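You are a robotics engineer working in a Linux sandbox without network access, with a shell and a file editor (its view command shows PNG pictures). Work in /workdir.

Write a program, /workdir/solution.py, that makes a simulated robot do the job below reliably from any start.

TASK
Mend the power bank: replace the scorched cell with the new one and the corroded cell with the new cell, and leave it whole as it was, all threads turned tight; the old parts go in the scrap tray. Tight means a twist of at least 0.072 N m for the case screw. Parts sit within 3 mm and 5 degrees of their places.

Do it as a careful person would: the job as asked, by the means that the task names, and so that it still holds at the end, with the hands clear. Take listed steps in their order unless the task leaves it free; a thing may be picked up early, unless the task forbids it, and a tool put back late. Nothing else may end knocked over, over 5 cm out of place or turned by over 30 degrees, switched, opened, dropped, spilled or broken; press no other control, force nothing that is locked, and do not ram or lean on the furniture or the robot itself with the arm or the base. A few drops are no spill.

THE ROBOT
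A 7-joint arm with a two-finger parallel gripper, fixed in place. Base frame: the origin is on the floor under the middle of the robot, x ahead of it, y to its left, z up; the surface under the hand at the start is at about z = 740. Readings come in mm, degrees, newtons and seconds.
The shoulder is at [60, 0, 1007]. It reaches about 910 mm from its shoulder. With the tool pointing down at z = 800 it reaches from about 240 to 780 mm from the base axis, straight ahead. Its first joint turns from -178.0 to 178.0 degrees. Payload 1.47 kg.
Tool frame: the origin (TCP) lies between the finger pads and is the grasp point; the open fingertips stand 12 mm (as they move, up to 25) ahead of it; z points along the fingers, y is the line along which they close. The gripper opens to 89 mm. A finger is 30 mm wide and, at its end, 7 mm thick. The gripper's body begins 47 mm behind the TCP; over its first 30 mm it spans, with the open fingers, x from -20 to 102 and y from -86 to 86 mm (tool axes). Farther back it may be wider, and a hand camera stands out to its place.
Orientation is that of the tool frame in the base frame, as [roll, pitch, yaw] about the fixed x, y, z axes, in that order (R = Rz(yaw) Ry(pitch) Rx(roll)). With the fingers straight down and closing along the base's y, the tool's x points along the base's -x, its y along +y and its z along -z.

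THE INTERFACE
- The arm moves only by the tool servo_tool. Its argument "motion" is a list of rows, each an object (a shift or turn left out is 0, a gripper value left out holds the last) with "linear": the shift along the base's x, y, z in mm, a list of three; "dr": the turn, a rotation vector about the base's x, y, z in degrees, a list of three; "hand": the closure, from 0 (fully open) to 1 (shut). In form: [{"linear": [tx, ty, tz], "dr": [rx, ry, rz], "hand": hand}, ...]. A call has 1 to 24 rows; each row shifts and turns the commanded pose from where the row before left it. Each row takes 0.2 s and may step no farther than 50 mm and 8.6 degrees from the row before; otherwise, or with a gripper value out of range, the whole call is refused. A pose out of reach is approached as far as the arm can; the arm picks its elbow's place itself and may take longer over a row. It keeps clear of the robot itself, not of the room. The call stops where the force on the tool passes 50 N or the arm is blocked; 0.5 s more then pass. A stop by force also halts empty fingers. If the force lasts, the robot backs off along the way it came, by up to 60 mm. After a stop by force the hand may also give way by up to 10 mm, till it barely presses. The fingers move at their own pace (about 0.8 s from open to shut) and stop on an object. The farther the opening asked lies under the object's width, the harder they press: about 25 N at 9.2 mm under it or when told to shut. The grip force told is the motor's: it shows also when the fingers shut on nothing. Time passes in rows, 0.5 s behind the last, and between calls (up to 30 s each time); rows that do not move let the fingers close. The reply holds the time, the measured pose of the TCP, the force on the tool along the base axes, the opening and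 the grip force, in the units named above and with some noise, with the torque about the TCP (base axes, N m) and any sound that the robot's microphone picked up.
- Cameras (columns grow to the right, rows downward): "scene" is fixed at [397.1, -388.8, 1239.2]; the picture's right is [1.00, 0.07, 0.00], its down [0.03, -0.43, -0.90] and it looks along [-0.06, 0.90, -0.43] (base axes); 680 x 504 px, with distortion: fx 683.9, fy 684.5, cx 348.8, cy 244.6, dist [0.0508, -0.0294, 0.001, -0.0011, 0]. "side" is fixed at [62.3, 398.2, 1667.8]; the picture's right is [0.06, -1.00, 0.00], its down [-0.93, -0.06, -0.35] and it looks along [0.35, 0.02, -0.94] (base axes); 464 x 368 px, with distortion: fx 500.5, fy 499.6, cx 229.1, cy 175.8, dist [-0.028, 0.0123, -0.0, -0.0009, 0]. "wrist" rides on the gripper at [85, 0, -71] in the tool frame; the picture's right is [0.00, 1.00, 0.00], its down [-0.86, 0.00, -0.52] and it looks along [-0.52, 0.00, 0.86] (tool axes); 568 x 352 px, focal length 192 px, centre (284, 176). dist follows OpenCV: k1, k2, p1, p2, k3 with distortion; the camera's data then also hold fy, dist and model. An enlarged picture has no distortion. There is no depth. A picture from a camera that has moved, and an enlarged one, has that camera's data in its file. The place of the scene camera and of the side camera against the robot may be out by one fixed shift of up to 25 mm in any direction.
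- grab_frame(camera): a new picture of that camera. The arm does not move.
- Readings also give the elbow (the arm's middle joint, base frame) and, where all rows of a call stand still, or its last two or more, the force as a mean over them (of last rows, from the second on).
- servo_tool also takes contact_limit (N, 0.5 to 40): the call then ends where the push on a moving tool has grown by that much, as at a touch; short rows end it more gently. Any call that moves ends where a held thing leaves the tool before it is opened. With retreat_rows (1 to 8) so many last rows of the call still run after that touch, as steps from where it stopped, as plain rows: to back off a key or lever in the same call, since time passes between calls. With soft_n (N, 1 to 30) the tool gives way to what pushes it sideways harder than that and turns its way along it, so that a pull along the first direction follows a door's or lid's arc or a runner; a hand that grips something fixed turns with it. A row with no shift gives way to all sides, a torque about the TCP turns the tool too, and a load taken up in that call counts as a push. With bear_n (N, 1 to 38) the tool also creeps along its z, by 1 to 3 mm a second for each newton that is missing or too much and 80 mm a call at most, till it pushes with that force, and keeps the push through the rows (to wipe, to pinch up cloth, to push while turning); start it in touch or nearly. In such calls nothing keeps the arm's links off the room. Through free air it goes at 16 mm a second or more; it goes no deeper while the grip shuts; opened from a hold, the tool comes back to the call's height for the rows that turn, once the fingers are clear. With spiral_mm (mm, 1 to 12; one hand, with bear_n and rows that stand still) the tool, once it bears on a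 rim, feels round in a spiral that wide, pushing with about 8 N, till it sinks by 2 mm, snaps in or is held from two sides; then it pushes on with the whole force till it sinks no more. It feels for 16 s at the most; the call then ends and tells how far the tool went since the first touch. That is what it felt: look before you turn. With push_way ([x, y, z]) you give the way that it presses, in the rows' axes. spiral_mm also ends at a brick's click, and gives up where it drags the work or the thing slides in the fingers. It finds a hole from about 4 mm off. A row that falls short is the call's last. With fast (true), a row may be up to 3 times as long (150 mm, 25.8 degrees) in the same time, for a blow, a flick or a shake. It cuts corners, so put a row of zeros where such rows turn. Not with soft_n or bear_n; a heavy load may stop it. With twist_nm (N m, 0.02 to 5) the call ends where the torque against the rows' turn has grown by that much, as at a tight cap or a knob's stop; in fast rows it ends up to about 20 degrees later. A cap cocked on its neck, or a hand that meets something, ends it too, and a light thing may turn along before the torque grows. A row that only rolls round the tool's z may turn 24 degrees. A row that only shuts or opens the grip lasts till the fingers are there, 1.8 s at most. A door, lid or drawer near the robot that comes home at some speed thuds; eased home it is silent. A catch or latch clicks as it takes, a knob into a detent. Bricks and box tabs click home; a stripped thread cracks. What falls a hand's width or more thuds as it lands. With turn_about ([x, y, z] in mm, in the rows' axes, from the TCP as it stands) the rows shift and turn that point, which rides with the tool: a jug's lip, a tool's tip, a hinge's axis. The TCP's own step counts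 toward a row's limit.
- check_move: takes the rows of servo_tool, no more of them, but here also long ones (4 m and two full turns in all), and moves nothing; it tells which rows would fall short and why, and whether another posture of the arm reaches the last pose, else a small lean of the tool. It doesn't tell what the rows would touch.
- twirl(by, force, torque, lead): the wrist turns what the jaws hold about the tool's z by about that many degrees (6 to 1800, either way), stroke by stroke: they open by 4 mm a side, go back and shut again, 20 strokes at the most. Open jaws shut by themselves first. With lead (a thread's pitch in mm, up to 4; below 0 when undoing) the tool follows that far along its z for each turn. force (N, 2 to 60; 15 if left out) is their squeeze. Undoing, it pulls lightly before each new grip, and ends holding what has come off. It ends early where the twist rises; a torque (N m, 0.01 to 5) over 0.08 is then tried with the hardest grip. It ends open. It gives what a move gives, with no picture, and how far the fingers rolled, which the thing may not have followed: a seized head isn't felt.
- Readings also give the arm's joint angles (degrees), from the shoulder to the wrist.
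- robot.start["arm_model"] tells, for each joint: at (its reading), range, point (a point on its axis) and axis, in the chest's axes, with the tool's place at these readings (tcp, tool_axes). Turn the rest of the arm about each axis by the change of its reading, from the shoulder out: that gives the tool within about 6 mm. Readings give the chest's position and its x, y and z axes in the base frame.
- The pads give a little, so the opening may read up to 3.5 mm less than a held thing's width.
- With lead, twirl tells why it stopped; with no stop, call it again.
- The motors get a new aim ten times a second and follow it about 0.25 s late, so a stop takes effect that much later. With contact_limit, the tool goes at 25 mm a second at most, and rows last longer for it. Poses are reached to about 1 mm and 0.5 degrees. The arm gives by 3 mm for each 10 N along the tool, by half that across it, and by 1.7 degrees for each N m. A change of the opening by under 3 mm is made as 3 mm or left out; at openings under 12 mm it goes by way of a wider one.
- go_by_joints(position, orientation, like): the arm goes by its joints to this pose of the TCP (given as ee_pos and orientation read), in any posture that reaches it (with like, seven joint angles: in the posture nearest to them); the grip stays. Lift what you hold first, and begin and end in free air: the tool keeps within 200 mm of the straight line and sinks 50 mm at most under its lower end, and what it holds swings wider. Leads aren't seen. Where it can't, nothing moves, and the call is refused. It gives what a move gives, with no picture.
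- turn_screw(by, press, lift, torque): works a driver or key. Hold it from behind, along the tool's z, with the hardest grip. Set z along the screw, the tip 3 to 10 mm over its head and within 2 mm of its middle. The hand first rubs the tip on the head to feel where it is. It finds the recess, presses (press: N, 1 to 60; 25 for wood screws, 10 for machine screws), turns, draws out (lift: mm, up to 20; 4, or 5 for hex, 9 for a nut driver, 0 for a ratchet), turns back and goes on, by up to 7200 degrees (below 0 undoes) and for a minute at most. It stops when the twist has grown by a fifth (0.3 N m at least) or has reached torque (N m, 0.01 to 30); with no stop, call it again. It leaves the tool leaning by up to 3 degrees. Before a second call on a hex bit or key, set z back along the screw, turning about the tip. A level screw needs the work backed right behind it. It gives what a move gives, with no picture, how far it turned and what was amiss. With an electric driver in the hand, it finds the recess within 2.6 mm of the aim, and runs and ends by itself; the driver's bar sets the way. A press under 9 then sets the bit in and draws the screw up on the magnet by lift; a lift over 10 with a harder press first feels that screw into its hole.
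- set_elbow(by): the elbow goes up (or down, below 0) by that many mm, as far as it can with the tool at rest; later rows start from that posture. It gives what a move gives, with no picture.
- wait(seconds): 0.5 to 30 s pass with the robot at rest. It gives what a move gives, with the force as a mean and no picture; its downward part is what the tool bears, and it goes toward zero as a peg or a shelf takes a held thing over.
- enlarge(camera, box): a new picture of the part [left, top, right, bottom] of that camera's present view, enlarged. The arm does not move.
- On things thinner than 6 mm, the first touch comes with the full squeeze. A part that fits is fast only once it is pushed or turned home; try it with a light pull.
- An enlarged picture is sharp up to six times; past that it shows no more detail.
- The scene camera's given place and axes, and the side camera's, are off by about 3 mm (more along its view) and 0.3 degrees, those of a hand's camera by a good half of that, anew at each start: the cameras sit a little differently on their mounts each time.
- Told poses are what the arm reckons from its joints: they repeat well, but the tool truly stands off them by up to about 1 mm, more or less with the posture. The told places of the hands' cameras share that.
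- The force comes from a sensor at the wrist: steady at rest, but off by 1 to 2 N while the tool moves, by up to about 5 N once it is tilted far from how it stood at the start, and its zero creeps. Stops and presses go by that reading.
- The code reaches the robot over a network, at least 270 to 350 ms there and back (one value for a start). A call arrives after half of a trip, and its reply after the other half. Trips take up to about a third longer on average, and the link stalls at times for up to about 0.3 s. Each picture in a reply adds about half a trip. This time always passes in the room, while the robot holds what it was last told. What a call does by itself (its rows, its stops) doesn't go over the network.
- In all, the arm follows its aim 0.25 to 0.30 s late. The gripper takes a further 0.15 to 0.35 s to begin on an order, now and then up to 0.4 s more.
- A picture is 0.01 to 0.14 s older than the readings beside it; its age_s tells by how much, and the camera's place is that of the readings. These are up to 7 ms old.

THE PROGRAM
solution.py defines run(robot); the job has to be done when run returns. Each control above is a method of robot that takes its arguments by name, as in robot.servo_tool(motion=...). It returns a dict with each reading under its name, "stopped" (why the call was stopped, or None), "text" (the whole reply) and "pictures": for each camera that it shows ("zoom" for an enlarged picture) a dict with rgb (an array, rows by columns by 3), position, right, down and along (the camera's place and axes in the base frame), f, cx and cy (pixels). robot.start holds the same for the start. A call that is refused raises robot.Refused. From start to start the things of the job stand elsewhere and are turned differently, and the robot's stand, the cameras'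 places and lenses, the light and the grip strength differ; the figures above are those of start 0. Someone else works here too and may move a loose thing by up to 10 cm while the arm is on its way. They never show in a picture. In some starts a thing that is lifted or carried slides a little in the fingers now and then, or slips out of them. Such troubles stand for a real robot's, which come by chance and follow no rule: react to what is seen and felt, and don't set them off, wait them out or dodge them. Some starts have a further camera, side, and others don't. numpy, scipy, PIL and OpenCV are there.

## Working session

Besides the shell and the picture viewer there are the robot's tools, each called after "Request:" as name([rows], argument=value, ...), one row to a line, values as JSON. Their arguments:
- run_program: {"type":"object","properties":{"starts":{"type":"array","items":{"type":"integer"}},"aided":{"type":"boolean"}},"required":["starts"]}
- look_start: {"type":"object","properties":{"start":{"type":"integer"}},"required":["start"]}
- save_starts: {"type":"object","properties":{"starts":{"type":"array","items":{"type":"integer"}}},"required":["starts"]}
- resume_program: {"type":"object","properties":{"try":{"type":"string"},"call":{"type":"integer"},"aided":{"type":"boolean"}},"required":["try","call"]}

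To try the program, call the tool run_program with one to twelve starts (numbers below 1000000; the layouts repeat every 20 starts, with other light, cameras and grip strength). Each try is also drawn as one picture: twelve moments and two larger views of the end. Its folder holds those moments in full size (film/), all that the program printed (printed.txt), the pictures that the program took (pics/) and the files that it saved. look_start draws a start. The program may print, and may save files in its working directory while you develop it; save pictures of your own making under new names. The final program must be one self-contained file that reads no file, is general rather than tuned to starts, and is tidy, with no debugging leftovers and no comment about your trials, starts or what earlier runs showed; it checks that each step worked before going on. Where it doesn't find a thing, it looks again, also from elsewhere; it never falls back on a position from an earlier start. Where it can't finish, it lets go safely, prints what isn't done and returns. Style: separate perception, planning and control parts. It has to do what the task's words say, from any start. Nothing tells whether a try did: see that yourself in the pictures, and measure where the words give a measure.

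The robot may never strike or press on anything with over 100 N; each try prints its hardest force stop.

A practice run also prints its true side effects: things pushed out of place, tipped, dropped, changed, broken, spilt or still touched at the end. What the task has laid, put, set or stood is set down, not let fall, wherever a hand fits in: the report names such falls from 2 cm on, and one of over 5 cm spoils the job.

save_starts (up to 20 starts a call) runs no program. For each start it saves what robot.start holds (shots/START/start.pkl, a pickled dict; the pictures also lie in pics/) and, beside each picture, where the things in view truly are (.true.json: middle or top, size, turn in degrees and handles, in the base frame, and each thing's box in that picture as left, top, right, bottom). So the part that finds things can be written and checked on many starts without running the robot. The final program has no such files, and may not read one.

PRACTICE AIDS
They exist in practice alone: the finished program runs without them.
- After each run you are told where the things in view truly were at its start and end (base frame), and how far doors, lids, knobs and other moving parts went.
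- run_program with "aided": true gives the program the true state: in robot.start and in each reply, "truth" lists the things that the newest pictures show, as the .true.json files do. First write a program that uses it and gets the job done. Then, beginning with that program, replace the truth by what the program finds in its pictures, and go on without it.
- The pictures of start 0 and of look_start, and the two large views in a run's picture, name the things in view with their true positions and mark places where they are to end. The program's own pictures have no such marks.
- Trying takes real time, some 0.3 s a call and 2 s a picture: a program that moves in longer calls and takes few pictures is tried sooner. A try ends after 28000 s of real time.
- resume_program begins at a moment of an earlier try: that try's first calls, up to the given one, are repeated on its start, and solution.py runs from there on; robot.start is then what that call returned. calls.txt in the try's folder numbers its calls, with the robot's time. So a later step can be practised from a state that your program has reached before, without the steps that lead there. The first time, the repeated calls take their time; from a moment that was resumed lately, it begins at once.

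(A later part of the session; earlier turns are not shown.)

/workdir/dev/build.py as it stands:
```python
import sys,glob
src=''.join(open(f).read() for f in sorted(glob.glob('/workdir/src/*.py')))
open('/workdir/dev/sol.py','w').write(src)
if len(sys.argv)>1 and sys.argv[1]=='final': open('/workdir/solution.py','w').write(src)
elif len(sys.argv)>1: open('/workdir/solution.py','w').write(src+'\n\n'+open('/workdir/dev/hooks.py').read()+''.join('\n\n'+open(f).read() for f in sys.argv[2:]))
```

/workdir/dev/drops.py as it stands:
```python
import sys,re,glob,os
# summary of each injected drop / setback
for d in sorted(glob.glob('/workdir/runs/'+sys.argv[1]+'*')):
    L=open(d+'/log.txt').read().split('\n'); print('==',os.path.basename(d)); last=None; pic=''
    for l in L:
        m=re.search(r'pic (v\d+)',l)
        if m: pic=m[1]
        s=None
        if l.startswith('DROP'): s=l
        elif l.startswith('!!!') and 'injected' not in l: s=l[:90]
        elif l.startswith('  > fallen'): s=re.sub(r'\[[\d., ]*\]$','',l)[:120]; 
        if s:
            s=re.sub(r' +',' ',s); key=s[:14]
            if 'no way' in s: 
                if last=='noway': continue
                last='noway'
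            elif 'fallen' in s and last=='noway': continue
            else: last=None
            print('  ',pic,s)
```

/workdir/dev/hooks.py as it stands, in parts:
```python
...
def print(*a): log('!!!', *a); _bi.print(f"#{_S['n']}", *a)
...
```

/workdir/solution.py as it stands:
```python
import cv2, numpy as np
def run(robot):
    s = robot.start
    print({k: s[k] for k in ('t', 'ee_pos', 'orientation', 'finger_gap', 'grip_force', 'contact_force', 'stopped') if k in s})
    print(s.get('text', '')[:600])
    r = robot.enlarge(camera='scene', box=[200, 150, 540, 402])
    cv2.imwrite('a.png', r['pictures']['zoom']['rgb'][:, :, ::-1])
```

Request:
resume_program(try="060_start204", call=130)

```text
start 204: the program ran to its end; ended at 299 s after 1 calls; force stops 0; side effects: pb hood is still touched; picture: runs/061_start204/film.png
truly, at the start (base frame, mm): lower case middle [520.0, 293.0, 789.0], turned -45.0 degrees; circuit board middle [520.0, 293.0, 824.0], turned -45.0 degrees; top cover middle [520.0, 293.0, 808.0], turned -45.0 degrees; cell middle [655.0, 118.0, 776.0], turned -45.0 degrees; cell middle [698.0, 76.0, 776.0], turned -45.0 degrees; case screw middle [478.0, 336.0, 833.0], turned -45.0 degrees; case screw middle [562.0, 251.0, 833.0], turned -45.0 degrees; scrap tray top [272.0, 503.0, 742.0], turned -16.0 degrees; stubby screwdriver middle [719.0, 143.0, 792.0], turned -3.0 degrees
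truly, at the end (base frame, mm): lower case middle [519.0, 294.0, 789.0], turned -45.0 degrees; circuit board middle [519.0, 293.0, 824.0], turned -45.0 degrees; top cover middle [519.0, 293.0, 815.0], turned -45.0 degrees; cell middle [489.0, 323.0, 782.0], turned -45.0 degrees; cell middle [655.0, 118.0, 776.0], turned -45.0 degrees; cell middle [519.0, 294.0, 782.0], turned -45.0 degrees; cell middle [698.0, 76.0, 776.0], turned -45.0 degrees; cell middle [549.0, 264.0, 782.0], turned -45.0 degrees; case screw middle [477.0, 336.0, 840.0], turned -168.0 degrees; case screw middle [562.0, 252.0, 840.0], turned -166.0 degrees; scorched cell middle [504.0, 308.0, 782.0], turned -45.0 degrees; corroded cell middle [534.0, 279.0, 782.0], turned -45.0 degrees; scrap tray top [272.0, 503.0, 742.0], turned -16.0 degrees; leaflet middle [710.0, 459.0, 873.0], turned -54.0 degrees; stubby screwdriver middle [719.0, 143.0, 792.0], turned -3.0 degrees; scrap tray middle [272.0, 503.0, 755.0], turned -16.0 degrees
{'t': 298.3, 'ee_pos': [519.4, 293.2, 842.4], 'orientation': [-179.9, -0.1, 135.0], 'finger_gap': 32.0, 'grip_force': 28.0, 'contact_force': [-0.2, -0.3, -0.9], 'stopped': None}
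t: 298.3
ee_pos: [519.4, 293.2, 842.4]
orientation: [-179.9, -0.1, 135.0]
contact_force: [-0.2, -0.3, -0.9]
ft_torque: [0.03, -0.03, 0.0]
finger_gap: 32.0
grip_force: 28.0
joint angles: [2.3, 26.7, 33.7, 108.1, -18.6, 50.8, -90.0]
elbow: [229.2, 36.0, 1249.0]
joints allow a turn about the tool's z of: [310.0, -110.0]
chest position: [-0.2, 0.1, 1007.0]
chest axes: [[1.0, 0.0, 0.0], [0.0, 1.0, 0.0], [0.0, 0.0, 1.0]]
```

Request:
resume_program(try="060_start204", call=131)

```text
start 204: the program ran to its end; ended at 303 s after 1 calls; force stops 0; side effects: pb hood is still touched; picture: runs/062_start204/film.png
truly, at the start (base frame, mm): lower case middle [520.0, 293.0, 789.0], turned -45.0 degrees; circuit board middle [520.0, 293.0, 824.0], turned -45.0 degrees; top cover middle [520.0, 293.0, 808.0], turned -45.0 degrees; cell middle [655.0, 118.0, 776.0], turned -45.0 degrees; cell middle [698.0, 76.0, 776.0], turned -45.0 degrees; case screw middle [478.0, 336.0, 833.0], turned -45.0 degrees; case screw middle [562.0, 251.0, 833.0], turned -45.0 degrees; scrap tray top [272.0, 503.0, 742.0], turned -16.0 degrees; stubby screwdriver middle [719.0, 143.0, 792.0], turned -3.0 degrees
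truly, at the end (base frame, mm): lower case middle [520.0, 295.0, 790.0], turned -45.0 degrees; circuit board middle [522.0, 296.0, 825.0], turned -45.0 degrees; top cover middle [501.0, 274.0, 837.0], turned -45.0 degrees; cell middle [490.0, 324.0, 783.0], turned -45.0 degrees; cell middle [655.0, 118.0, 776.0], turned -45.0 degrees; cell middle [520.0, 294.0, 783.0], turned -45.0 degrees; cell middle [698.0, 76.0, 776.0], turned -45.0 degrees; cell middle [550.0, 265.0, 783.0], turned -45.0 degrees; case screw middle [443.0, 301.0, 850.0], turned -166.0 degrees; case screw middle [528.0, 216.0, 850.0], turned -166.0 degrees; scorched cell middle [505.0, 309.0, 783.0], turned -45.0 degrees; corroded cell middle [535.0, 280.0, 783.0], turned -45.0 degrees; scrap tray top [272.0, 503.0, 742.0], turned -16.0 degrees; stubby screwdriver middle [719.0, 143.0, 792.0], turned -3.0 degrees; leaflet middle [710.0, 459.0, 873.0], turned -54.0 degrees; scrap tray middle [272.0, 503.0, 755.0], turned -16.0 degrees
{'t': 302.0, 'ee_pos': [490.2, 264.6, 889.8], 'orientation': [-179.8, -0.1, 135.0], 'finger_gap': 0.0, 'grip_force': 20.2, 'contact_force': [-1.1, -1.6, 1.6], 'stopped': 'stopped in row 14: the held thing left the tool; the commanded pose is now the measured one'}
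t: 302.0
ee_pos: [490.2, 264.6, 889.8]
orientation: [-179.8, -0.1, 135.0]
contact_force: [-1.1, -1.6, 1.6]
ft_torque: [-0.02, 0.01, -0.01]
finger_gap: 0.0
grip_force: 20.2
joint angles: [-3.3, 14.5, 37.0, 115.5, -10.7, 53.5, -95.8]
elbow: [175.2, 25.0, 1280.0]
joints allow a turn about the tool's z of: [280.0, -110.0]
chest position: [-0.2, -0.0, 1007.0]
chest axes: [[1.0, 0.0, 0.0], [0.0, 1.0, 0.0001], [0.0, -0.0001, 1.0]]
stopped in row 14: the held thing left the tool; the commanded pose is now the measured one
```

```bash
cd /workdir && cp tmp/final_060.py solution.py && for d in runs/0[2-6]*; do if [ -f $d/printed.txt ] && ! grep -q "injected" $d/printed.txt $d/solution.py 2>/dev/null; then s=$(grep -v "^$" $d/printed.txt | sed 's/^#[0-9]* //' | cut -c1-70 | uniq -c | awk '{$1=$1};1' | head -4 | tr '\n' '|'); [ -n "$s" ] && echo "$(basename $d): $s"; fi; done | tail -50
```

```text
021_start10: 1 Stopped: the new cells or the scrap tray are not to be found. Not done|
021_start4: 2 A screw: the hand met something as it turned.|
021_start5: 1 Stopped: the cells in the case seem to be ['good', 'scorched', 'good',|
022_start20: 1 The new cell: the hand met something on its way.|1 Stopped: the new cell is not to be found. Not done: replacing the scor|
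022_start21: 1 The screwdriver: it does not go into its place.|1 Stopped: the screwdriver is not to be found. Not done: tightening the|
022_start23: 1 The screwdriver: it does not go into its place.|1 Stopped: the screwdriver is not to be found. Not done: tightening the|
022_start26: 1 The board: it does not go into its place.|1 Stopped: the board is not to be found. Not done: closing the case, tig|
022_start27: 1 The new cell: it does not go into its place.|1 Stopped: the new cell is not to be found. Not done: replacing the scor|
022_start28: 1 The new cell: it does not go into its place.|1 Stopped: the new cell is not to be found. Not done: replacing the corr|
022_start29: 1 The cover: it does not go into its place.|1 Stopped: the cover is not to be found. Not done: closing the case, tig|
022_start30: 1 The scorched cell: it slipped out of the fingers.|1 Stopped: the scorched cell is not to be found. Not done: replacing the|
022_start32: 1 The corroded cell: it slipped out of the fingers.|1 Stopped: the corroded cell is not to be found. Not done: replacing the|
027_start34: 1 The corroded cell: it did not stay where it was put.|1 Stopped: the corroded cell is not to be found. Not done: replacing the|
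027_start35: 1 The corroded cell: it did not stay where it was put.|1 Stopped: the corroded cell is not to be found. Not done: replacing the|
027_start36: 1 The scorched cell: it is not where it was.|1 Stopped: the scorched cell is not to be found. Not done: replacing the|
027_start37: 1 The corroded cell: it did not stay where it was put.|1 Stopped: the corroded cell is not to be found. Not done: replacing the|
027_start38: 1 The scorched cell: it is not where it was.|1 Stopped: the scorched cell is not to be found. Not done: replacing the|
027_start39: 1 The corroded cell: it did not stay where it was put.|1 Stopped: the corroded cell is not to be found. Not done: replacing the|
027_start40: 1 The corroded cell: it did not stay where it was put.|1 Stopped: the corroded cell is not to be found. Not done: replacing the|
027_start41: 1 The corroded cell: it did not stay where it was put.|1 Stopped: the corroded cell is not to be found. Not done: replacing the|
027_start42: 1 The scorched cell: it is not where it was.|1 Stopped: the scorched cell is not to be found. Not done: replacing the|
027_start43: 1 The corroded cell: it did not stay where it was put.|1 Stopped: the corroded cell is not to be found. Not done: replacing the|
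027_start44: 1 The corroded cell: it did not stay where it was put.|1 Stopped: the corroded cell is not to be found. Not done: replacing the|
027_start46: 1 The corroded cell: it did not stay where it was put.|1 Stopped: the corroded cell is not to be found. Not done: replacing the|
028_start50: 1 The scorched cell: it slipped out of the fingers.|1 Stopped: the scorched cell is not to be found. Not done: replacing the|
028_start53: 1 The board: it is not where it was.|1 Stopped: the board is not to be found. Not done: closing the case, tig|
028_start54: 1 The new cell: it slipped out of the fingers.|1 Stopped: the new cell is not to be found. Not done: replacing the scor|
028_start56: 1 The screwdriver: its tip is not to be seen.|1 Stopped: the screwdriver is not to be found. Not done: tightening the|
032_start54: 1 f mount(kind): c.mount(job.spares.pop(0), SOCKETS[kinds.index(kind)],|1 ~~~~~~~^^^^^^^^^^^^^^^^^^^^^^^^^^^^^^^^^^^^^^^^^^|1 File "solution.py", line 1698, in mount|1 self.persist(part, step)|
033_start50: 1 dex(kind)]; old.colour = 'dull'; c.scrap(old, job.scrapped); job.scrap|1 ~~~~~~~^^|1 File "solution.py", line 1687, in scrap|1 self.persist(cell, step)|
035_start50: 1 The scorched cell: it did not stay where it was put.|
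039_start66: 1 now 1270.1 [441.9, 215.0, 890.2] [179.9, 0.0, 44.8] [-102.7, -57.3, 96|1 elbow 1272.0 [442.0, 214.9, 890.8] [179.9, -0.1, 44.8] [-123.4, -31.5,|1 t: 1272.0|1 ee_pos: [442.0, 214.9, 890.8]|
040_start71: 1 now 966.0 [565.4, 4.0, 900.4] [179.9, 0.1, 135.0] [21.4, 46.3, -40.9,|1 elbow 967.5 [565.8, 4.1, 899.9] [179.9, 0.1, 135.0] [17.2, 44.4, -32.3|1 t: 967.5|1 ee_pos: [565.8, 4.1, 899.9]|
041_start68: 1 now 497.5 [431.2, 154.5, 900.0] [180.0, 0.2, -134.9] [-61.6, 75.0, 107|1 elbow 499.3 [431.0, 154.4, 900.2] [180.0, 0.1, -134.9] [-78.8, 31.0, 1|1 t: 499.3|1 ee_pos: [431.0, 154.4, 900.2]|
054_start123: 8 The new cell: there is no way to grip it.|1 Stopped: the new cell could not be handled. Not done: mount1, scrap2,|
056_start132: 1 The corroded cell: it slipped out of the fingers.|
057_start153: 1 The board: it is not where it was.|
058_start160: 1 The new cell: it slipped out of the fingers.|
058_start163: 1 The scorched cell: it slipped out of the fingers.|
058_start175: 2 The screwdriver: it slipped out of the fingers.|1 Not done: putting the screwdriver back, as the screwdriver is not to b|
060_start203: 1 The new cell: it slipped out of the fingers.|
060_start204: 1 The cover: it slipped out of the fingers.|1 Stopped: the cover is not to be found. Not done: opening the case, rep|
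060_start210: 1 The board: it slipped out of the fingers.|
061_start204: 1 {'t': 298.3, 'ee_pos': [519.4, 293.2, 842.4], 'orientation': [-179.9,|1 t: 298.3|1 ee_pos: [519.4, 293.2, 842.4]|1 orientation: [-179.9, -0.1, 135.0]|
062_start204: 1 {'t': 302.0, 'ee_pos': [490.2, 264.6, 889.8], 'orientation': [-179.8,|1 t: 302.0|1 ee_pos: [490.2, 264.6, 889.8]|1 orientation: [-179.8, -0.1, 135.0]|
```

```bash
cd /workdir && python3 dev/drops.py 059 | cut -c1-170 | head -70
```

```text
== 059_start168
   v038 !!! The board: it is not where it was.
   v046  > fallen ('[ 75.63 -109.4 1.82] y0.3 t[ 0. -0.6]', [495.0, 92.0, 749.0], [0.0, -0.01, 1.0]) 
   v060 DROP screwdriver 16 31 [59.76 60.61 41.98] y161.0 t[-0. -0.1]
   v068  > fallen None 
   v072  > fallen ('[187.44 15.68 9.04] y-137.7 t[-45.6 -43.4]', [615.0, 102.0, 755.0], [-0.71, -0.69, 0.13]) 
== 059_start170
   v038  > fallen ('[ 16.56 -114.24 0.01] y0.0 t[-0. -0.]', [345.0, 307.0, 773.0], [-0.0, -0.0, 1.0]) 
   v060 DROP screwdriver 10 31 [ 0.15 50.21 60.03] y179.9 t[ 0.2 -0.2]
   v068  > fallen None 
   v072  > fallen ('[-10.45 66.75 9.53] y-165.9 t[-76. -11.8]', [414.0, 480.0, 756.0], [-0.97, -0.2, 0.13]) 
   v072 !!! The screwdriver: there is no way to grip it.
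   v128 !!! Not done: putting the screwdriver back, as the screwdriver could not be handled.
== 059_start172
   v048 DROP screwdriver 10 35 [192.29 37.44 58.29] y119.8 t[-3.6 2.7]
   v056  > fallen None 
   v060  > fallen None 
   v076  > fallen None 
   v076 !!! Not done: putting the screwdriver back, as the screwdriver is not to be found.
   v076 !!! Stopped: a screw is only as tight as the fingers could turn it. Not done: tightening t
== 059_start174
   v048 DROP screwdriver 22 35 [11.88 69.13 58.07] y176.6 t[-0.3 -0.1]
   v056  > fallen None 
   v060  > fallen ('[ 9.41 43.47 9.47] y170.2 t[-77. 10.5]', [477.0, -122.0, 756.0], [-0.97, 0.18, 0.13]) 
   v060 !!! The screwdriver: there is no way to grip it.
   v132 !!! Not done: putting the screwdriver back, as the screwdriver could not be handled.
   v132 !!! Stopped: a screw is only as tight as the fingers could turn it. Not done: tightening t
== 059_start177
   v048 DROP screwdriver 23 35 [ 0.16 58.51 60.01] y-180.0 t[ 0. -0.]
   v056  > fallen None 
   v068 !!! Not done: putting the screwdriver back, as the screwdriver is not to be found.
   v068 !!! Stopped: a screw is only as tight as the fingers could turn it. Not done: tightening t
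== 059_start179
   v049 DROP screwdriver 17 31 [73.44 57.85 41.99] y156.8 t[ 0. -0.]
   v057  > fallen ('[195.43 89.64 9.05] y-114.9 t[-31.9 -57. ]', [570.0, 172.0, 755.0], [-0.53, -0.84, 0.13]) 
   v057 !!! The screwdriver: there is no way to grip it.
   v105 !!! Not done: putting the screwdriver back, as the screwdriver could not be handled.
== 059_start181
   v037 !!! The board: it slipped out of the fingers.
   v045  > fallen ('[ 121. -106.96 0.02] y1.0 t[-0. -0.]', [564.0, 167.0, 747.0], [-0.0, -0.0, 1.0]) 
   v056 DROP screwdriver 11 35 [177.78 42.06 58.27] y123.6 t[-3.6 2.2]
   v064  > fallen None 
   v068  > fallen ('[159.42 28.76 9.59] y123.0 t[-32.7 56.5]', [697.0, 282.0, 755.0], [-0.54, 0.83, 0.12]) 
   v068 !!! The screwdriver: it slipped out of the fingers.
   v076  > fallen ('[175.44 -16.59 8.67] y111.4 t[-22.5 66.1]', [685.0, 236.0, 755.0], [-0.38, 0.91, 0.13]) 
   v085  > fallen ('[-371.12 -79.46 9.01] y0.5 t[82.6 0.1]', [270.0, 502.0, 755.0], [0.99, 0.0, 0.13]) 
   v086 !!! The screwdriver: it has moved too far in the fingers.
   v094  > fallen ('[-239.68 -37.06 8.01] y-175.7 t[-81.3 -5.2]', [323.0, 503.0, 753.0], [-0.99, -0.09, 0.12]) 
   v095 !!! The screwdriver: it has moved too far in the fingers.
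   v103  > fallen ('[-245.32 -39.61 8.59] y-145.4 t[-52. -36.9]', [307.0, 481.0, 755.0], [-0.79, -0.6, 0.13]) 
   v104 !!! The screwdriver: it has moved too far in the fingers.
   v112  > fallen ('[-223.98 -67.04 8.12] y-160.2 t[-67.7 -21.1]', [306.0, 460.0, 754.0], [-0.92, -0.36, 0.12]) 
   v112 !!! The screwdriver: it slipped out of the fingers.
   v120  > fallen None 
   v124  > fallen ('[-44.07 -64.74 9.56] y161.2 t[-68.3 20.3]', [458.0, 358.0, 755.0], [-0.93, 0.35, 0.13]) 
   v126 !!! The screwdriver: the arm does not reach there.
   v134  > fallen ('[249.36 30.34 5.11] y-164.3 t[-1. -5.2]', [748.0, 170.0, 793.0], [-0.02, -0.09, 1.0]) 
== 059_start182
   v050 DROP screwdriver 16 31 [58.89 60.28 42. ] y161.1 t[-0. -0.2]
   v058  > fallen None 
   v062  > fallen None 
   v074 !!! Not done: putting the screwdriver back, as the screwdriver is not to be found.
== 059_start184
   v049 DROP screwdriver 11 31 [ 0.65 55.31 52.01] y179.5 t[-0.1 -0. ]
   v057  > fallen None 
   v061  > fallen ('[-0.1 36.56 9.94] y90.5 t[ 0.4 81.9]', [580.0, 353.0, 756.0], [0.01, 0.99, 0.14]) 
   v061 !!! The screwdriver: there is no way to grip it.
   v133 !!! Not done: putting the screwdriver back, as the screwdriver could not be handled.
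== 059_start195
   v051 DROP screwdriver 9 31 [ 0.33 46.59 68.03] y-179.9 t[ 0.3 -0.1]
```

```bash
cd /workdir && python3 dev/build.py final && cmp solution.py tmp/final_060.py && cmp solution.py runs/060_start200/solution.py && echo same
```

```text
same
```

Request:
run_program(starts=[212,213,214,215,216,217,218,219,220,221,222,223])

```text
start 212: the program ran to its end; ended at 954 s after 419 calls; force stops 0; side effects: none; picture: runs/063_start212/film.png
truly, at the start (base frame, mm): lower case middle [425.0, -110.0, 789.0], turned -90.0 degrees; circuit board middle [425.0, -110.0, 824.0], turned -90.0 degrees; top cover middle [425.0, -110.0, 808.0], turned -90.0 degrees; cell middle [397.0, -330.0, 776.0], turned -90.0 degrees; cell middle [397.0, -390.0, 776.0], turned -90.0 degrees; case screw middle [425.0, -51.0, 833.0], turned -90.0 degrees; case screw middle [425.0, -170.0, 833.0], turned -90.0 degrees; scrap tray top [500.0, 202.0, 742.0], turned -118.0 degrees; stubby screwdriver middle [460.0, -357.0, 792.0], turned -48.0 degrees
truly, at the end (base frame, mm): lower case middle [425.0, -110.0, 789.0], turned -90.0 degrees; circuit board middle [426.0, -110.0, 824.0], turned -90.0 degrees; top cover middle [426.0, -111.0, 808.0], turned -90.0 degrees; cell middle [426.0, -89.0, 782.0], turned -90.0 degrees; cell middle [425.0, -131.0, 782.0], turned -90.0 degrees; case screw middle [425.0, -51.0, 833.0], turned 114.0 degrees; case screw middle [425.0, -170.0, 833.0], turned 125.0 degrees; scorched cell middle [509.0, 219.0, 774.0], turned -90.0 degrees; corroded cell middle [489.0, 180.0, 774.0], turned -90.0 degrees; scrap tray top [500.0, 202.0, 742.0], turned -118.0 degrees; stubby screwdriver middle [457.0, -362.0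, 792.0], turned 29.0 degrees; leaflet middle [732.0, -102.0, 873.0], turned -86.0 degrees; scrap tray middle [500.0, 202.0, 755.0], turned -118.0 degrees

start 213: the program ran to its end; ended at 998 s after 425 calls; force stops 0; side effects: none; picture: runs/063_start213/film.png
truly, at the start (base frame, mm): lower case middle [414.0, 258.0, 789.0], turned -45.0 degrees; circuit board middle [414.0, 258.0, 824.0], turned -45.0 degrees; top cover middle [414.0, 258.0, 808.0], turned -45.0 degrees; cell middle [549.0, 83.0, 776.0], turned -45.0 degrees; cell middle [592.0, 40.0, 776.0], turned -45.0 degrees; case screw middle [456.0, 216.0, 833.0], turned -45.0 degrees; scrap tray top [167.0, 468.0, 742.0], turned -71.0 degrees; scrap tray middle [167.0, 468.0, 755.0], turned -71.0 degrees
truly, at the end (base frame, mm): lower case middle [414.0, 258.0, 789.0], turned -45.0 degrees; circuit board middle [414.0, 258.0, 824.0], turned -45.0 degrees; top cover middle [415.0, 258.0, 808.0], turned -45.0 degrees; cell middle [400.0, 273.0, 782.0], turned -45.0 degrees; cell middle [429.0, 243.0, 782.0], turned -45.0 degrees; case screw middle [372.0, 300.0, 833.0], turned 167.0 degrees; case screw middle [456.0, 216.0, 833.0], turned 166.0 degrees; scorched cell middle [159.0, 494.0, 774.0], turned -53.0 degrees; corroded cell middle [174.0, 452.0, 774.0], turned -45.0 degrees; scrap tray top [167.0, 468.0, 742.0], turned -71.0 degrees; stubby screwdriver middle [615.0, 106.0, 792.0], turned 25.0 degrees; leaflet middle [564.0, 481.0, 873.0], turned -32.0 degrees; scrap tray middle [167.0, 468.0, 755.0], turned -71.0 degrees

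start 214: the program ran to its end; ended at 1030 s after 435 calls; force stops 0; side effects: none; picture: runs/063_start214/film.png
truly, at the start (base frame, mm): lower case middle [425.0, -160.0, 789.0], turned -90.0 degrees; circuit board middle [425.0, -160.0, 824.0], turned -90.0 degrees; top cover middle [425.0, -160.0, 808.0], turned -90.0 degrees; cell middle [397.0, -380.0, 776.0], turned -90.0 degrees; cell middle [397.0, -440.0, 776.0], turned -90.0 degrees; case screw middle [425.0, -101.0, 833.0], turned -90.0 degrees; case screw middle [425.0, -220.0, 833.0], turned -90.0 degrees; scrap tray top [352.0, 66.0, 742.0], turned -107.0 degrees; scrap tray middle [352.0, 66.0, 755.0], turned -107.0 degrees; leaflet middle [637.0, -282.0, 873.0], turned -86.0 degrees
truly, at the end (base frame, mm): lower case middle [425.0, -160.0, 789.0], turned -90.0 degrees; circuit board middle [426.0, -160.0, 824.0], turned -90.0 degrees; top cover middle [426.0, -161.0, 808.0], turned -90.0 degrees; cell middle [426.0, -140.0, 782.0], turned -90.0 degrees; cell middle [426.0, -182.0, 782.0], turned -90.0 degrees; case screw middle [425.0, -101.0, 833.0], turned 124.0 degrees; case screw middle [425.0, -220.0, 833.0], turned 135.0 degrees; scorched cell middle [361.0, 88.0, 774.0], turned -79.0 degrees; corroded cell middle [349.0, 46.0, 774.0], turned -90.0 degrees; scrap tray top [352.0, 66.0, 742.0], turned -107.0 degrees; stubby screwdriver middle [460.0, -410.0, 792.0], turned -6.0 degrees; scrap tray middle [352.0, 66.0, 755.0], turned -107.0 degrees; leaflet middle [637.0, -282.0, 873.0], turned -86.0 degrees

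start 215: the program ran to its end; ended at 989 s after 423 calls; force stops 0; side effects: none; picture: runs/063_start215/film.png
truly, at the start (base frame, mm): lower case middle [425.0, -10.0, 789.0], turned -90.0 degrees; circuit board middle [425.0, -10.0, 824.0], turned -90.0 degrees; top cover middle [425.0, -10.0, 808.0], turned -90.0 degrees; cell middle [397.0, -230.0, 776.0], turned -90.0 degrees; cell middle [397.0, -290.0, 776.0], turned -90.0 degrees; case screw middle [425.0, 49.0, 833.0], turned -90.0 degrees; case screw middle [425.0, -70.0, 833.0], turned -90.0 degrees; scrap tray top [530.0, 194.0, 742.0], turned -99.0 degrees; scrap tray middle [530.0, 194.0, 755.0], turned -99.0 degrees; leaflet middle [727.0, 40.0, 873.0], turned -89.0 degrees
truly, at the end (base frame, mm): lower case middle [425.0, -10.0, 789.0], turned -90.0 degrees; circuit board middle [425.0, -10.0, 824.0], turned -90.0 degrees; top cover middle [425.0, -11.0, 808.0], turned -90.0 degrees; cell middle [426.0, 10.0, 782.0], turned -90.0 degrees; cell middle [426.0, -32.0, 782.0], turned -97.0 degrees; case screw middle [425.0, 49.0, 833.0], turned 122.0 degrees; case screw middle [425.0, -70.0, 833.0], turned 116.0 degrees; scorched cell middle [534.0, 218.0, 774.0], turned -90.0 degrees; corroded cell middle [527.0, 176.0, 774.0], turned -90.0 degrees; scrap tray top [530.0, 194.0, 742.0], turned -100.0 degrees; stubby screwdriver middle [459.0, -259.0, 792.0], turned 2.0 degrees; scrap tray middle [530.0, 194.0, 755.0], turned -100.0 degrees; leaflet middle [727.0, 40.0, 873.0], turned -89.0 degrees

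start 216: the program ran to its end; ended at 1017 s after 427 calls; force stops 0; side effects: none; picture: runs/063_start216/film.png
truly, at the start (base frame, mm): lower case middle [484.0, 258.0, 789.0], turned -45.0 degrees; circuit board middle [484.0, 258.0, 824.0], turned -45.0 degrees; top cover middle [484.0, 258.0, 808.0], turned -45.0 degrees; cell middle [620.0, 83.0, 776.0], turned -45.0 degrees; cell middle [663.0, 40.0, 776.0], turned -45.0 degrees; case screw middle [442.0, 300.0, 833.0], turned -45.0 degrees; case screw middle [526.0, 216.0, 833.0], turned -45.0 degrees; scrap tray top [302.0, 343.0, 742.0], turned -51.0 degrees; stubby screwdriver middle [684.0, 107.0, 792.0], turned -3.0 degrees
truly, at the end (base frame, mm): lower case middle [485.0, 258.0, 789.0], turned -45.0 degrees; circuit board middle [485.0, 257.0, 824.0], turned -45.0 degrees; top cover middle [485.0, 258.0, 808.0], turned -45.0 degrees; cell middle [470.0, 273.0, 782.0], turned -45.0 degrees; cell middle [499.0, 243.0, 782.0], turned -46.0 degrees; case screw middle [443.0, 300.0, 833.0], turned 171.0 degrees; case screw middle [527.0, 216.0, 833.0], turned 171.0 degrees; scorched cell middle [289.0, 362.0, 774.0], turned -45.0 degrees; corroded cell middle [317.0, 328.0, 774.0], turned -45.0 degrees; scrap tray top [302.0, 343.0, 742.0], turned -51.0 degrees; scrap tray middle [302.0, 343.0, 755.0], turned -51.0 degrees; stubby screwdriver middle [685.0, 108.0, 792.0], turned -20.0 degrees; leaflet middle [683.0, 391.0, 873.0], turned -55.0 degrees

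start 217: the program ran to its end; ended at 959 s after 416 calls; force stops 0; side effects: none; picture: runs/063_start217/film.png
truly, at the start (base frame, mm): lower case middle [378.0, 364.0, 789.0], turned -45.0 degrees; circuit board middle [378.0, 364.0, 824.0], turned -45.0 degrees; top cover middle [378.0, 364.0, 808.0], turned -45.0 degrees; cell middle [514.0, 189.0, 776.0], turned -45.0 degrees; cell middle [557.0, 146.0, 776.0], turned -45.0 degrees; case screw middle [336.0, 406.0, 833.0], turned -45.0 degrees; case screw middle [420.0, 322.0, 833.0], turned -45.0 degrees; scrap tray top [204.0, 578.0, 742.0], turned -77.0 degrees; leaflet middle [514.0, 591.0, 873.0], turned -37.0 degrees; stubby screwdriver middle [578.0, 214.0, 792.0], turned -3.0 degrees; scrap tray middle [204.0, 578.0, 755.0], turned -77.0 degrees
truly, at the end (base frame, mm): lower case middle [379.0, 364.0, 789.0], turned -45.0 degrees; circuit board middle [379.0, 364.0, 824.0], turned -45.0 degrees; top cover middle [379.0, 364.0, 808.0], turned -45.0 degrees; cell middle [364.0, 379.0, 782.0], turned -45.0 degrees; cell middle [394.0, 349.0, 782.0], turned -45.0 degrees; case screw middle [337.0, 406.0, 833.0], turned 174.0 degrees; case screw middle [421.0, 322.0, 833.0], turned 163.0 degrees; scorched cell middle [201.0, 597.0, 774.0], turned -45.0 degrees; corroded cell middle [211.0, 554.0, 774.0], turned -45.0 degrees; scrap tray top [204.0, 578.0, 742.0], turned -77.0 degrees; stubby screwdriver middle [578.0, 215.0, 791.0], turned -39.0 degrees; leaflet middle [514.0, 591.0, 873.0], turned -37.0 degrees; scrap tray middle [204.0, 578.0, 755.0], turned -77.0 degrees

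start 218: the program ran to its end; ended at 975 s after 423 calls; force stops 0; side effects: none; picture: runs/063_start218/film.png
truly, at the start (base frame, mm): lower case middle [414.0, 329.0, 789.0], turned -45.0 degrees; circuit board middle [414.0, 329.0, 824.0], turned -45.0 degrees; top cover middle [414.0, 329.0, 808.0], turned -45.0 degrees; cell middle [549.0, 153.0, 776.0], turned -45.0 degrees; cell middle [592.0, 111.0, 776.0], turned -45.0 degrees; case screw middle [372.0, 371.0, 833.0], turned -45.0 degrees; case screw middle [456.0, 287.0, 833.0], turned -45.0 degrees; scrap tray top [303.0, 520.0, 742.0], turned -51.0 degrees; scrap tray middle [303.0, 520.0, 755.0], turned -51.0 degrees; leaflet middle [580.0, 503.0, 873.0], turned -47.0 degrees
truly, at the end (base frame, mm): lower case middle [414.0, 329.0, 789.0], turned -45.0 degrees; circuit board middle [414.0, 330.0, 824.0], turned -45.0 degrees; top cover middle [414.0, 330.0, 808.0], turned -45.0 degrees; cell middle [399.0, 344.0, 782.0], turned -44.0 degrees; cell middle [429.0, 314.0, 782.0], turned -45.0 degrees; case screw middle [372.0, 371.0, 833.0], turned 168.0 degrees; case screw middle [456.0, 287.0, 833.0], turned 169.0 degrees; scorched cell middle [291.0, 536.0, 774.0], turned -45.0 degrees; corroded cell middle [318.0, 503.0, 774.0], turned -45.0 degrees; scrap tray top [303.0, 520.0, 742.0], turned -51.0 degrees; stubby screwdriver middle [614.0, 177.0, 792.0], turned 36.0 degrees; leaflet middle [580.0, 503.0, 873.0], turned -47.0 degrees; scrap tray middle [303.0, 520.0, 755.0], turned -51.0 degrees

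start 219: the program ran to its end; ended at 1012 s after 430 calls; force stops 0; side effects: none; picture: runs/063_start219/film.png
truly, at the start (base frame, mm): lower case middle [414.0, 258.0, 789.0], turned -45.0 degrees; circuit board middle [414.0, 258.0, 824.0], turned -45.0 degrees; top cover middle [414.0, 258.0, 808.0], turned -45.0 degrees; cell middle [549.0, 83.0, 776.0], turned -45.0 degrees; cell middle [592.0, 40.0, 776.0], turned -45.0 degrees; case screw middle [372.0, 300.0, 833.0], turned -45.0 degrees; case screw middle [456.0, 216.0, 833.0], turned -45.0 degrees; scrap tray top [249.0, 417.0, 742.0], turned -65.0 degrees; scrap tray middle [249.0, 417.0, 755.0], turned -65.0 degrees
truly, at the end (base frame, mm): lower case middle [414.0, 258.0, 789.0], turned -45.0 degrees; circuit board middle [414.0, 258.0, 824.0], turned -45.0 degrees; top cover middle [415.0, 258.0, 808.0], turned -45.0 degrees; cell middle [400.0, 273.0, 782.0], turned -45.0 degrees; cell middle [429.0, 243.0, 782.0], turned -45.0 degrees; case screw middle [372.0, 300.0, 833.0], turned 159.0 degrees; case screw middle [456.0, 216.0, 833.0], turned 156.0 degrees; scorched cell middle [240.0, 433.0, 774.0], turned -45.0 degrees; corroded cell middle [259.0, 394.0, 774.0], turned -45.0 degrees; scrap tray top [249.0, 417.0, 742.0], turned -65.0 degrees; stubby screwdriver middle [617.0, 104.0, 792.0], turned 129.0 degrees; scrap tray middle [249.0, 417.0, 755.0], turned -65.0 degrees; leaflet middle [649.0, 459.0, 873.0], turned -64.0 degrees

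start 220: the program ran to its end; ended at 1081 s after 449 calls; force stops 0; side effects: none; picture: runs/063_start220/film.png
truly, at the start (base frame, mm): lower case middle [378.0, 364.0, 789.0], turned -45.0 degrees; circuit board middle [378.0, 364.0, 824.0], turned -45.0 degrees; top cover middle [378.0, 364.0, 808.0], turned -45.0 degrees; cell middle [514.0, 189.0, 776.0], turned -45.0 degrees; cell middle [557.0, 146.0, 776.0], turned -45.0 degrees; case screw middle [336.0, 406.0, 833.0], turned -45.0 degrees; case screw middle [420.0, 322.0, 833.0], turned -45.0 degrees; scrap tray top [215.0, 542.0, 742.0], turned -50.0 degrees; scrap tray middle [215.0, 542.0, 755.0], turned -50.0 degrees
truly, at the end (base frame, mm): lower case middle [379.0, 364.0, 789.0], turned -45.0 degrees; circuit board middle [380.0, 364.0, 824.0], turned -45.0 degrees; top cover middle [379.0, 364.0, 808.0], turned -45.0 degrees; cell middle [364.0, 379.0, 782.0], turned -45.0 degrees; cell middle [393.0, 349.0, 782.0], turned -45.0 degrees; case screw middle [337.0, 406.0, 833.0], turned 166.0 degrees; case screw middle [421.0, 322.0, 833.0], turned 167.0 degrees; scorched cell middle [200.0, 558.0, 774.0], turned -45.0 degrees; corroded cell middle [228.0, 525.0, 774.0], turned -45.0 degrees; scrap tray top [215.0, 542.0, 742.0], turned -50.0 degrees; stubby screwdriver middle [579.0, 212.0, 792.0], turned 51.0 degrees; scrap tray middle [215.0, 542.0, 755.0], turned -50.0 degrees; leaflet middle [504.0, 634.0, 873.0], turned -46.0 degrees

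start 221: the program ran to its end; ended at 972 s after 417 calls; force stops 0; side effects: none; picture: runs/063_start221/film.png
truly, at the start (base frame, mm): lower case middle [555.0, 329.0, 789.0], turned -45.0 degrees; circuit board middle [555.0, 329.0, 824.0], turned -45.0 degrees; top cover middle [555.0, 329.0, 808.0], turned -45.0 degrees; cell middle [691.0, 153.0, 776.0], turned -45.0 degrees; cell middle [733.0, 111.0, 776.0], turned -45.0 degrees; case screw middle [513.0, 371.0, 833.0], turned -45.0 degrees; case screw middle [597.0, 287.0, 833.0], turned -45.0 degrees; scrap tray top [438.0, 504.0, 742.0], turned -78.0 degrees
truly, at the end (base frame, mm): lower case middle [555.0, 329.0, 789.0], turned -45.0 degrees; circuit board middle [555.0, 329.0, 824.0], turned -45.0 degrees; top cover middle [555.0, 330.0, 808.0], turned -45.0 degrees; cell middle [541.0, 344.0, 782.0], turned -45.0 degrees; cell middle [570.0, 314.0, 782.0], turned -45.0 degrees; case screw middle [513.0, 371.0, 833.0], turned 161.0 degrees; case screw middle [597.0, 287.0, 833.0], turned 174.0 degrees; scorched cell middle [430.0, 526.0, 774.0], turned -45.0 degrees; corroded cell middle [439.0, 482.0, 774.0], turned -45.0 degrees; scrap tray top [438.0, 504.0, 742.0], turned -78.0 degrees; stubby screwdriver middle [753.0, 174.0, 792.0], turned 51.0 degrees; scrap tray middle [438.0, 504.0, 755.0], turned -78.0 degrees; leaflet middle [797.0, 518.0, 873.0], turned -52.0 degrees

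start 222: the program ran to its end; ended at 978 s after 413 calls; force stops 0; side effects: none; picture: runs/063_start222/film.png
truly, at the start (base frame, mm): lower case middle [378.0, 293.0, 789.0], turned -45.0 degrees; circuit board middle [378.0, 293.0, 824.0], turned -45.0 degrees; top cover middle [378.0, 293.0, 808.0], turned -45.0 degrees; cell middle [514.0, 118.0, 776.0], turned -45.0 degrees; cell middle [557.0, 76.0, 776.0], turned -45.0 degrees; case screw middle [336.0, 335.0, 833.0], turned -45.0 degrees; case screw middle [420.0, 251.0, 833.0], turned -45.0 degrees; scrap tray top [246.0, 516.0, 742.0], turned -57.0 degrees; stubby screwdriver middle [578.0, 143.0, 792.0], turned -3.0 degrees; leaflet middle [606.0, 507.0, 873.0], turned -25.0 degrees
truly, at the end (base frame, mm): lower case middle [379.0, 294.0, 789.0], turned -45.0 degrees; circuit board middle [378.0, 294.0, 824.0], turned -45.0 degrees; top cover middle [379.0, 294.0, 808.0], turned -45.0 degrees; cell middle [363.0, 309.0, 782.0], turned -45.0 degrees; cell middle [393.0, 278.0, 782.0], turned -45.0 degrees; case screw middle [337.0, 336.0, 833.0], turned 170.0 degrees; case screw middle [421.0, 252.0, 833.0], turned 158.0 degrees; scorched cell middle [232.0, 534.0, 774.0], turned -45.0 degrees; corroded cell middle [256.0, 496.0, 774.0], turned -45.0 degrees; scrap tray top [246.0, 516.0, 742.0], turned -57.0 degrees; stubby screwdriver middle [579.0, 142.0, 792.0], turned 34.0 degrees; scrap tray middle [246.0, 516.0, 755.0], turned -57.0 degrees; leaflet middle [606.0, 507.0, 873.0], turned -25.0 degrees

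start 223: the program ran to its end; ended at 976 s after 421 calls; force stops 0; side effects: none; picture: runs/063_start223/film.png
truly, at the start (base frame, mm): lower case middle [520.0, 223.0, 789.0], turned -45.0 degrees; circuit board middle [520.0, 223.0, 824.0], turned -45.0 degrees; top cover middle [520.0, 223.0, 808.0], turned -45.0 degrees; cell middle [655.0, 47.0, 776.0], turned -45.0 degrees; cell middle [698.0, 5.0, 776.0], turned -45.0 degrees; case screw middle [478.0, 265.0, 833.0], turned -45.0 degrees; case screw middle [562.0, 181.0, 833.0], turned -45.0 degrees; scrap tray top [361.0, 444.0, 742.0], turned -57.0 degrees; scrap tray middle [361.0, 444.0, 755.0], turned -57.0 degrees; stubby screwdriver middle [719.0, 72.0, 792.0], turned -3.0 degrees; leaflet middle [735.0, 413.0, 873.0], turned -35.0 degrees
truly, at the end (base frame, mm): lower case middle [520.0, 223.0, 789.0], turned -45.0 degrees; circuit board middle [520.0, 223.0, 824.0], turned -45.0 degrees; top cover middle [521.0, 222.0, 808.0], turned -45.0 degrees; cell middle [506.0, 238.0, 782.0], turned -45.0 degrees; cell middle [535.0, 208.0, 782.0], turned -45.0 degrees; case screw middle [478.0, 265.0, 833.0], turned 171.0 degrees; case screw middle [562.0, 180.0, 833.0], turned 164.0 degrees; scorched cell middle [351.0, 460.0, 774.0], turned -45.0 degrees; corroded cell middle [375.0, 423.0, 774.0], turned -45.0 degrees; scrap tray top [361.0, 444.0, 742.0], turned -57.0 degrees; stubby screwdriver middle [721.0, 71.0, 792.0], turned 26.0 degrees; scrap tray middle [361.0, 444.0, 755.0], turned -57.0 degrees; leaflet middle [735.0, 413.0, 873.0], turned -35.0 degrees
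```

View /workdir/runs/063_start223/film.png

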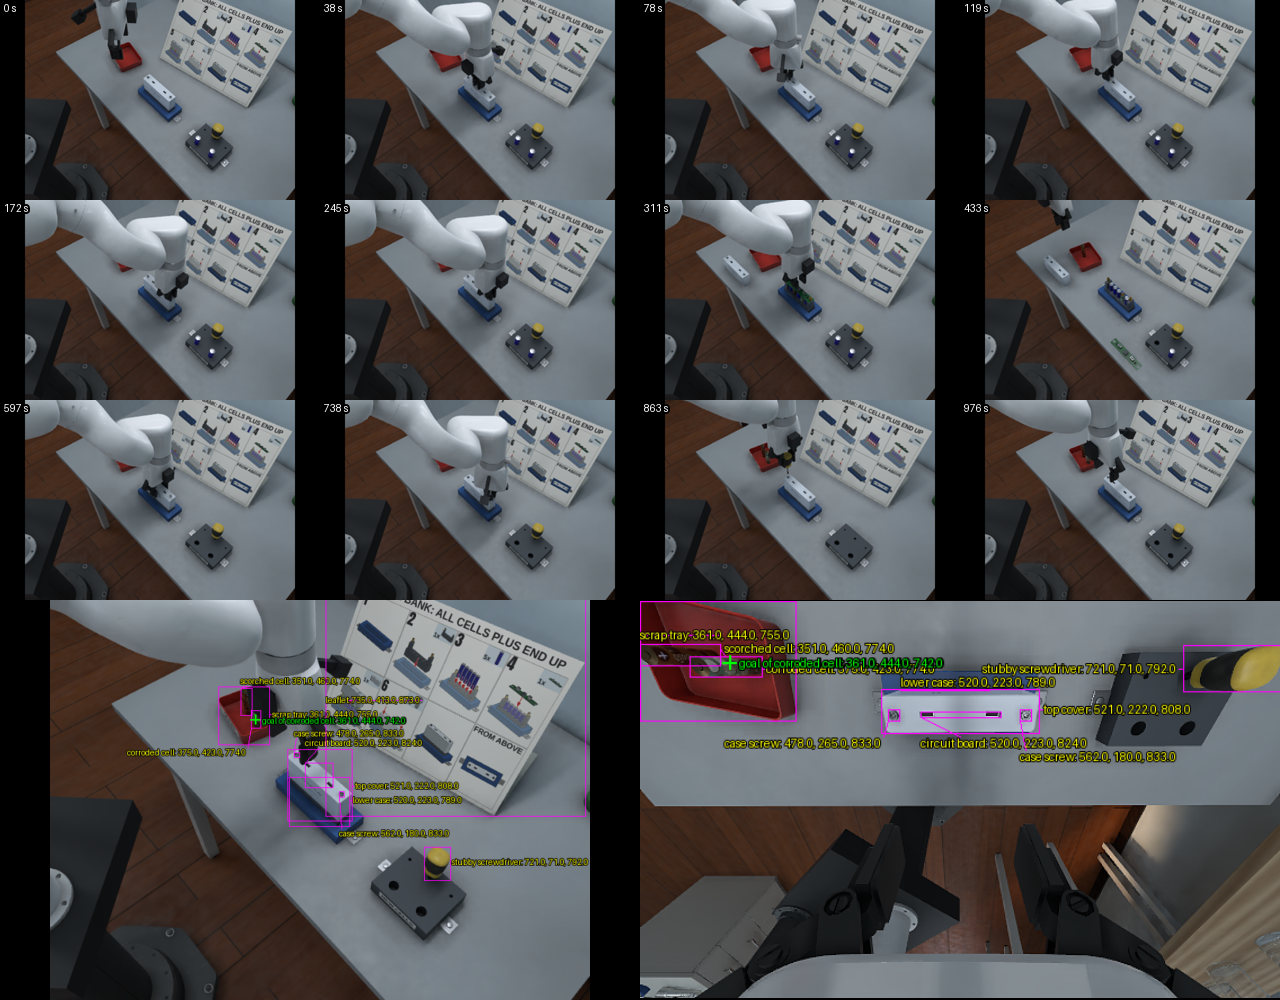

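```bash
cd /workdir && ls runs/060_start203/pics | grep png | tail -32 | tr '\n' ' '; cat runs/063_start2*/printed.txt | head
```

```text
314_zoom.png 317_zoom.png 321_zoom.png 323_zoom.png 332_zoom.png 339_zoom.png 342_wrist.png 345_zoom.png 353_wrist.png 359_zoom.png 362_zoom.png 365_zoom.png 372_zoom.png 379_zoom.png 383_zoom.png 385_zoom.png 387_zoom.png 394_zoom.png 400_zoom.png 404_zoom.png 406_zoom.png 413_zoom.png 422_zoom.png 424_zoom.png 521_zoom.png 523_zoom.png 525_zoom.png 538_zoom.png 558_zoom.png 568_zoom.png 570_zoom.png 572_zoom.png 
```

```bash
cd /workdir && python3 -c "
import cv2,numpy as np
ims=[cv2.imread(f'runs/060_start203/pics/{n}_zoom.png') for n in (359,362,365,372)]
ims=[cv2.resize(i,(568,352)) for i in ims]
cv2.imwrite('tmp/a.png',np.vstack([np.hstack(ims[:2]),np.hstack(ims[2:])]))"
```

```text
(no output)
```

View /workdir/tmp/a.png

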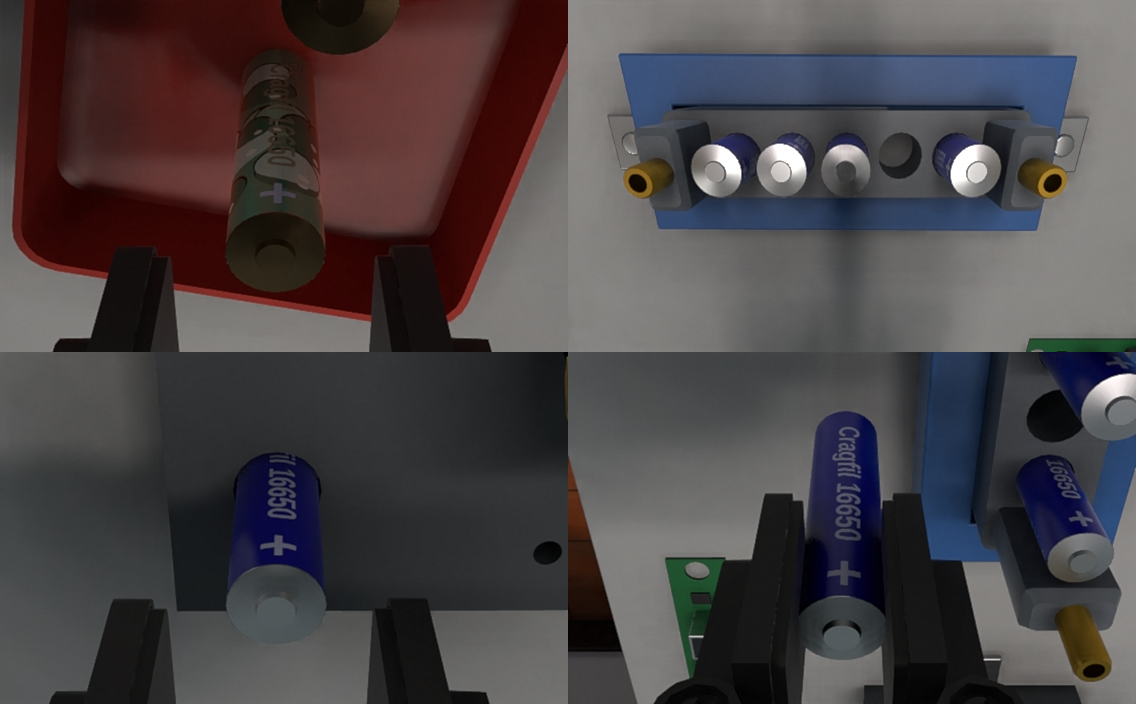

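```bash
cd /workdir && cmp solution.py runs/063_start223/solution.py && echo identical && grep -nE "open\(['\"]|pickle|imwrite|imread|truth|np\.load|import (os|sys|time)" solution.py; grep -n "print(" solution.py; python3 -c "import solution; print('imports fine')"; awk 'length>120' solution.py | wc -l
```

```text
identical
1661:                print(f'The {part.name}: {setback}.')
1894:                print(f'A screw: {setback}.')
1928:            print(f'Not done: putting the screwdriver back, as {trouble}.')
2059:            print(f'Not done: putting the {old.name} in the tray, as {trouble}.')
2088:            print(f'Stopped: {trouble}. Not done: {", ".join(name for name, _ in self.steps)}.')
imports fine
0
```

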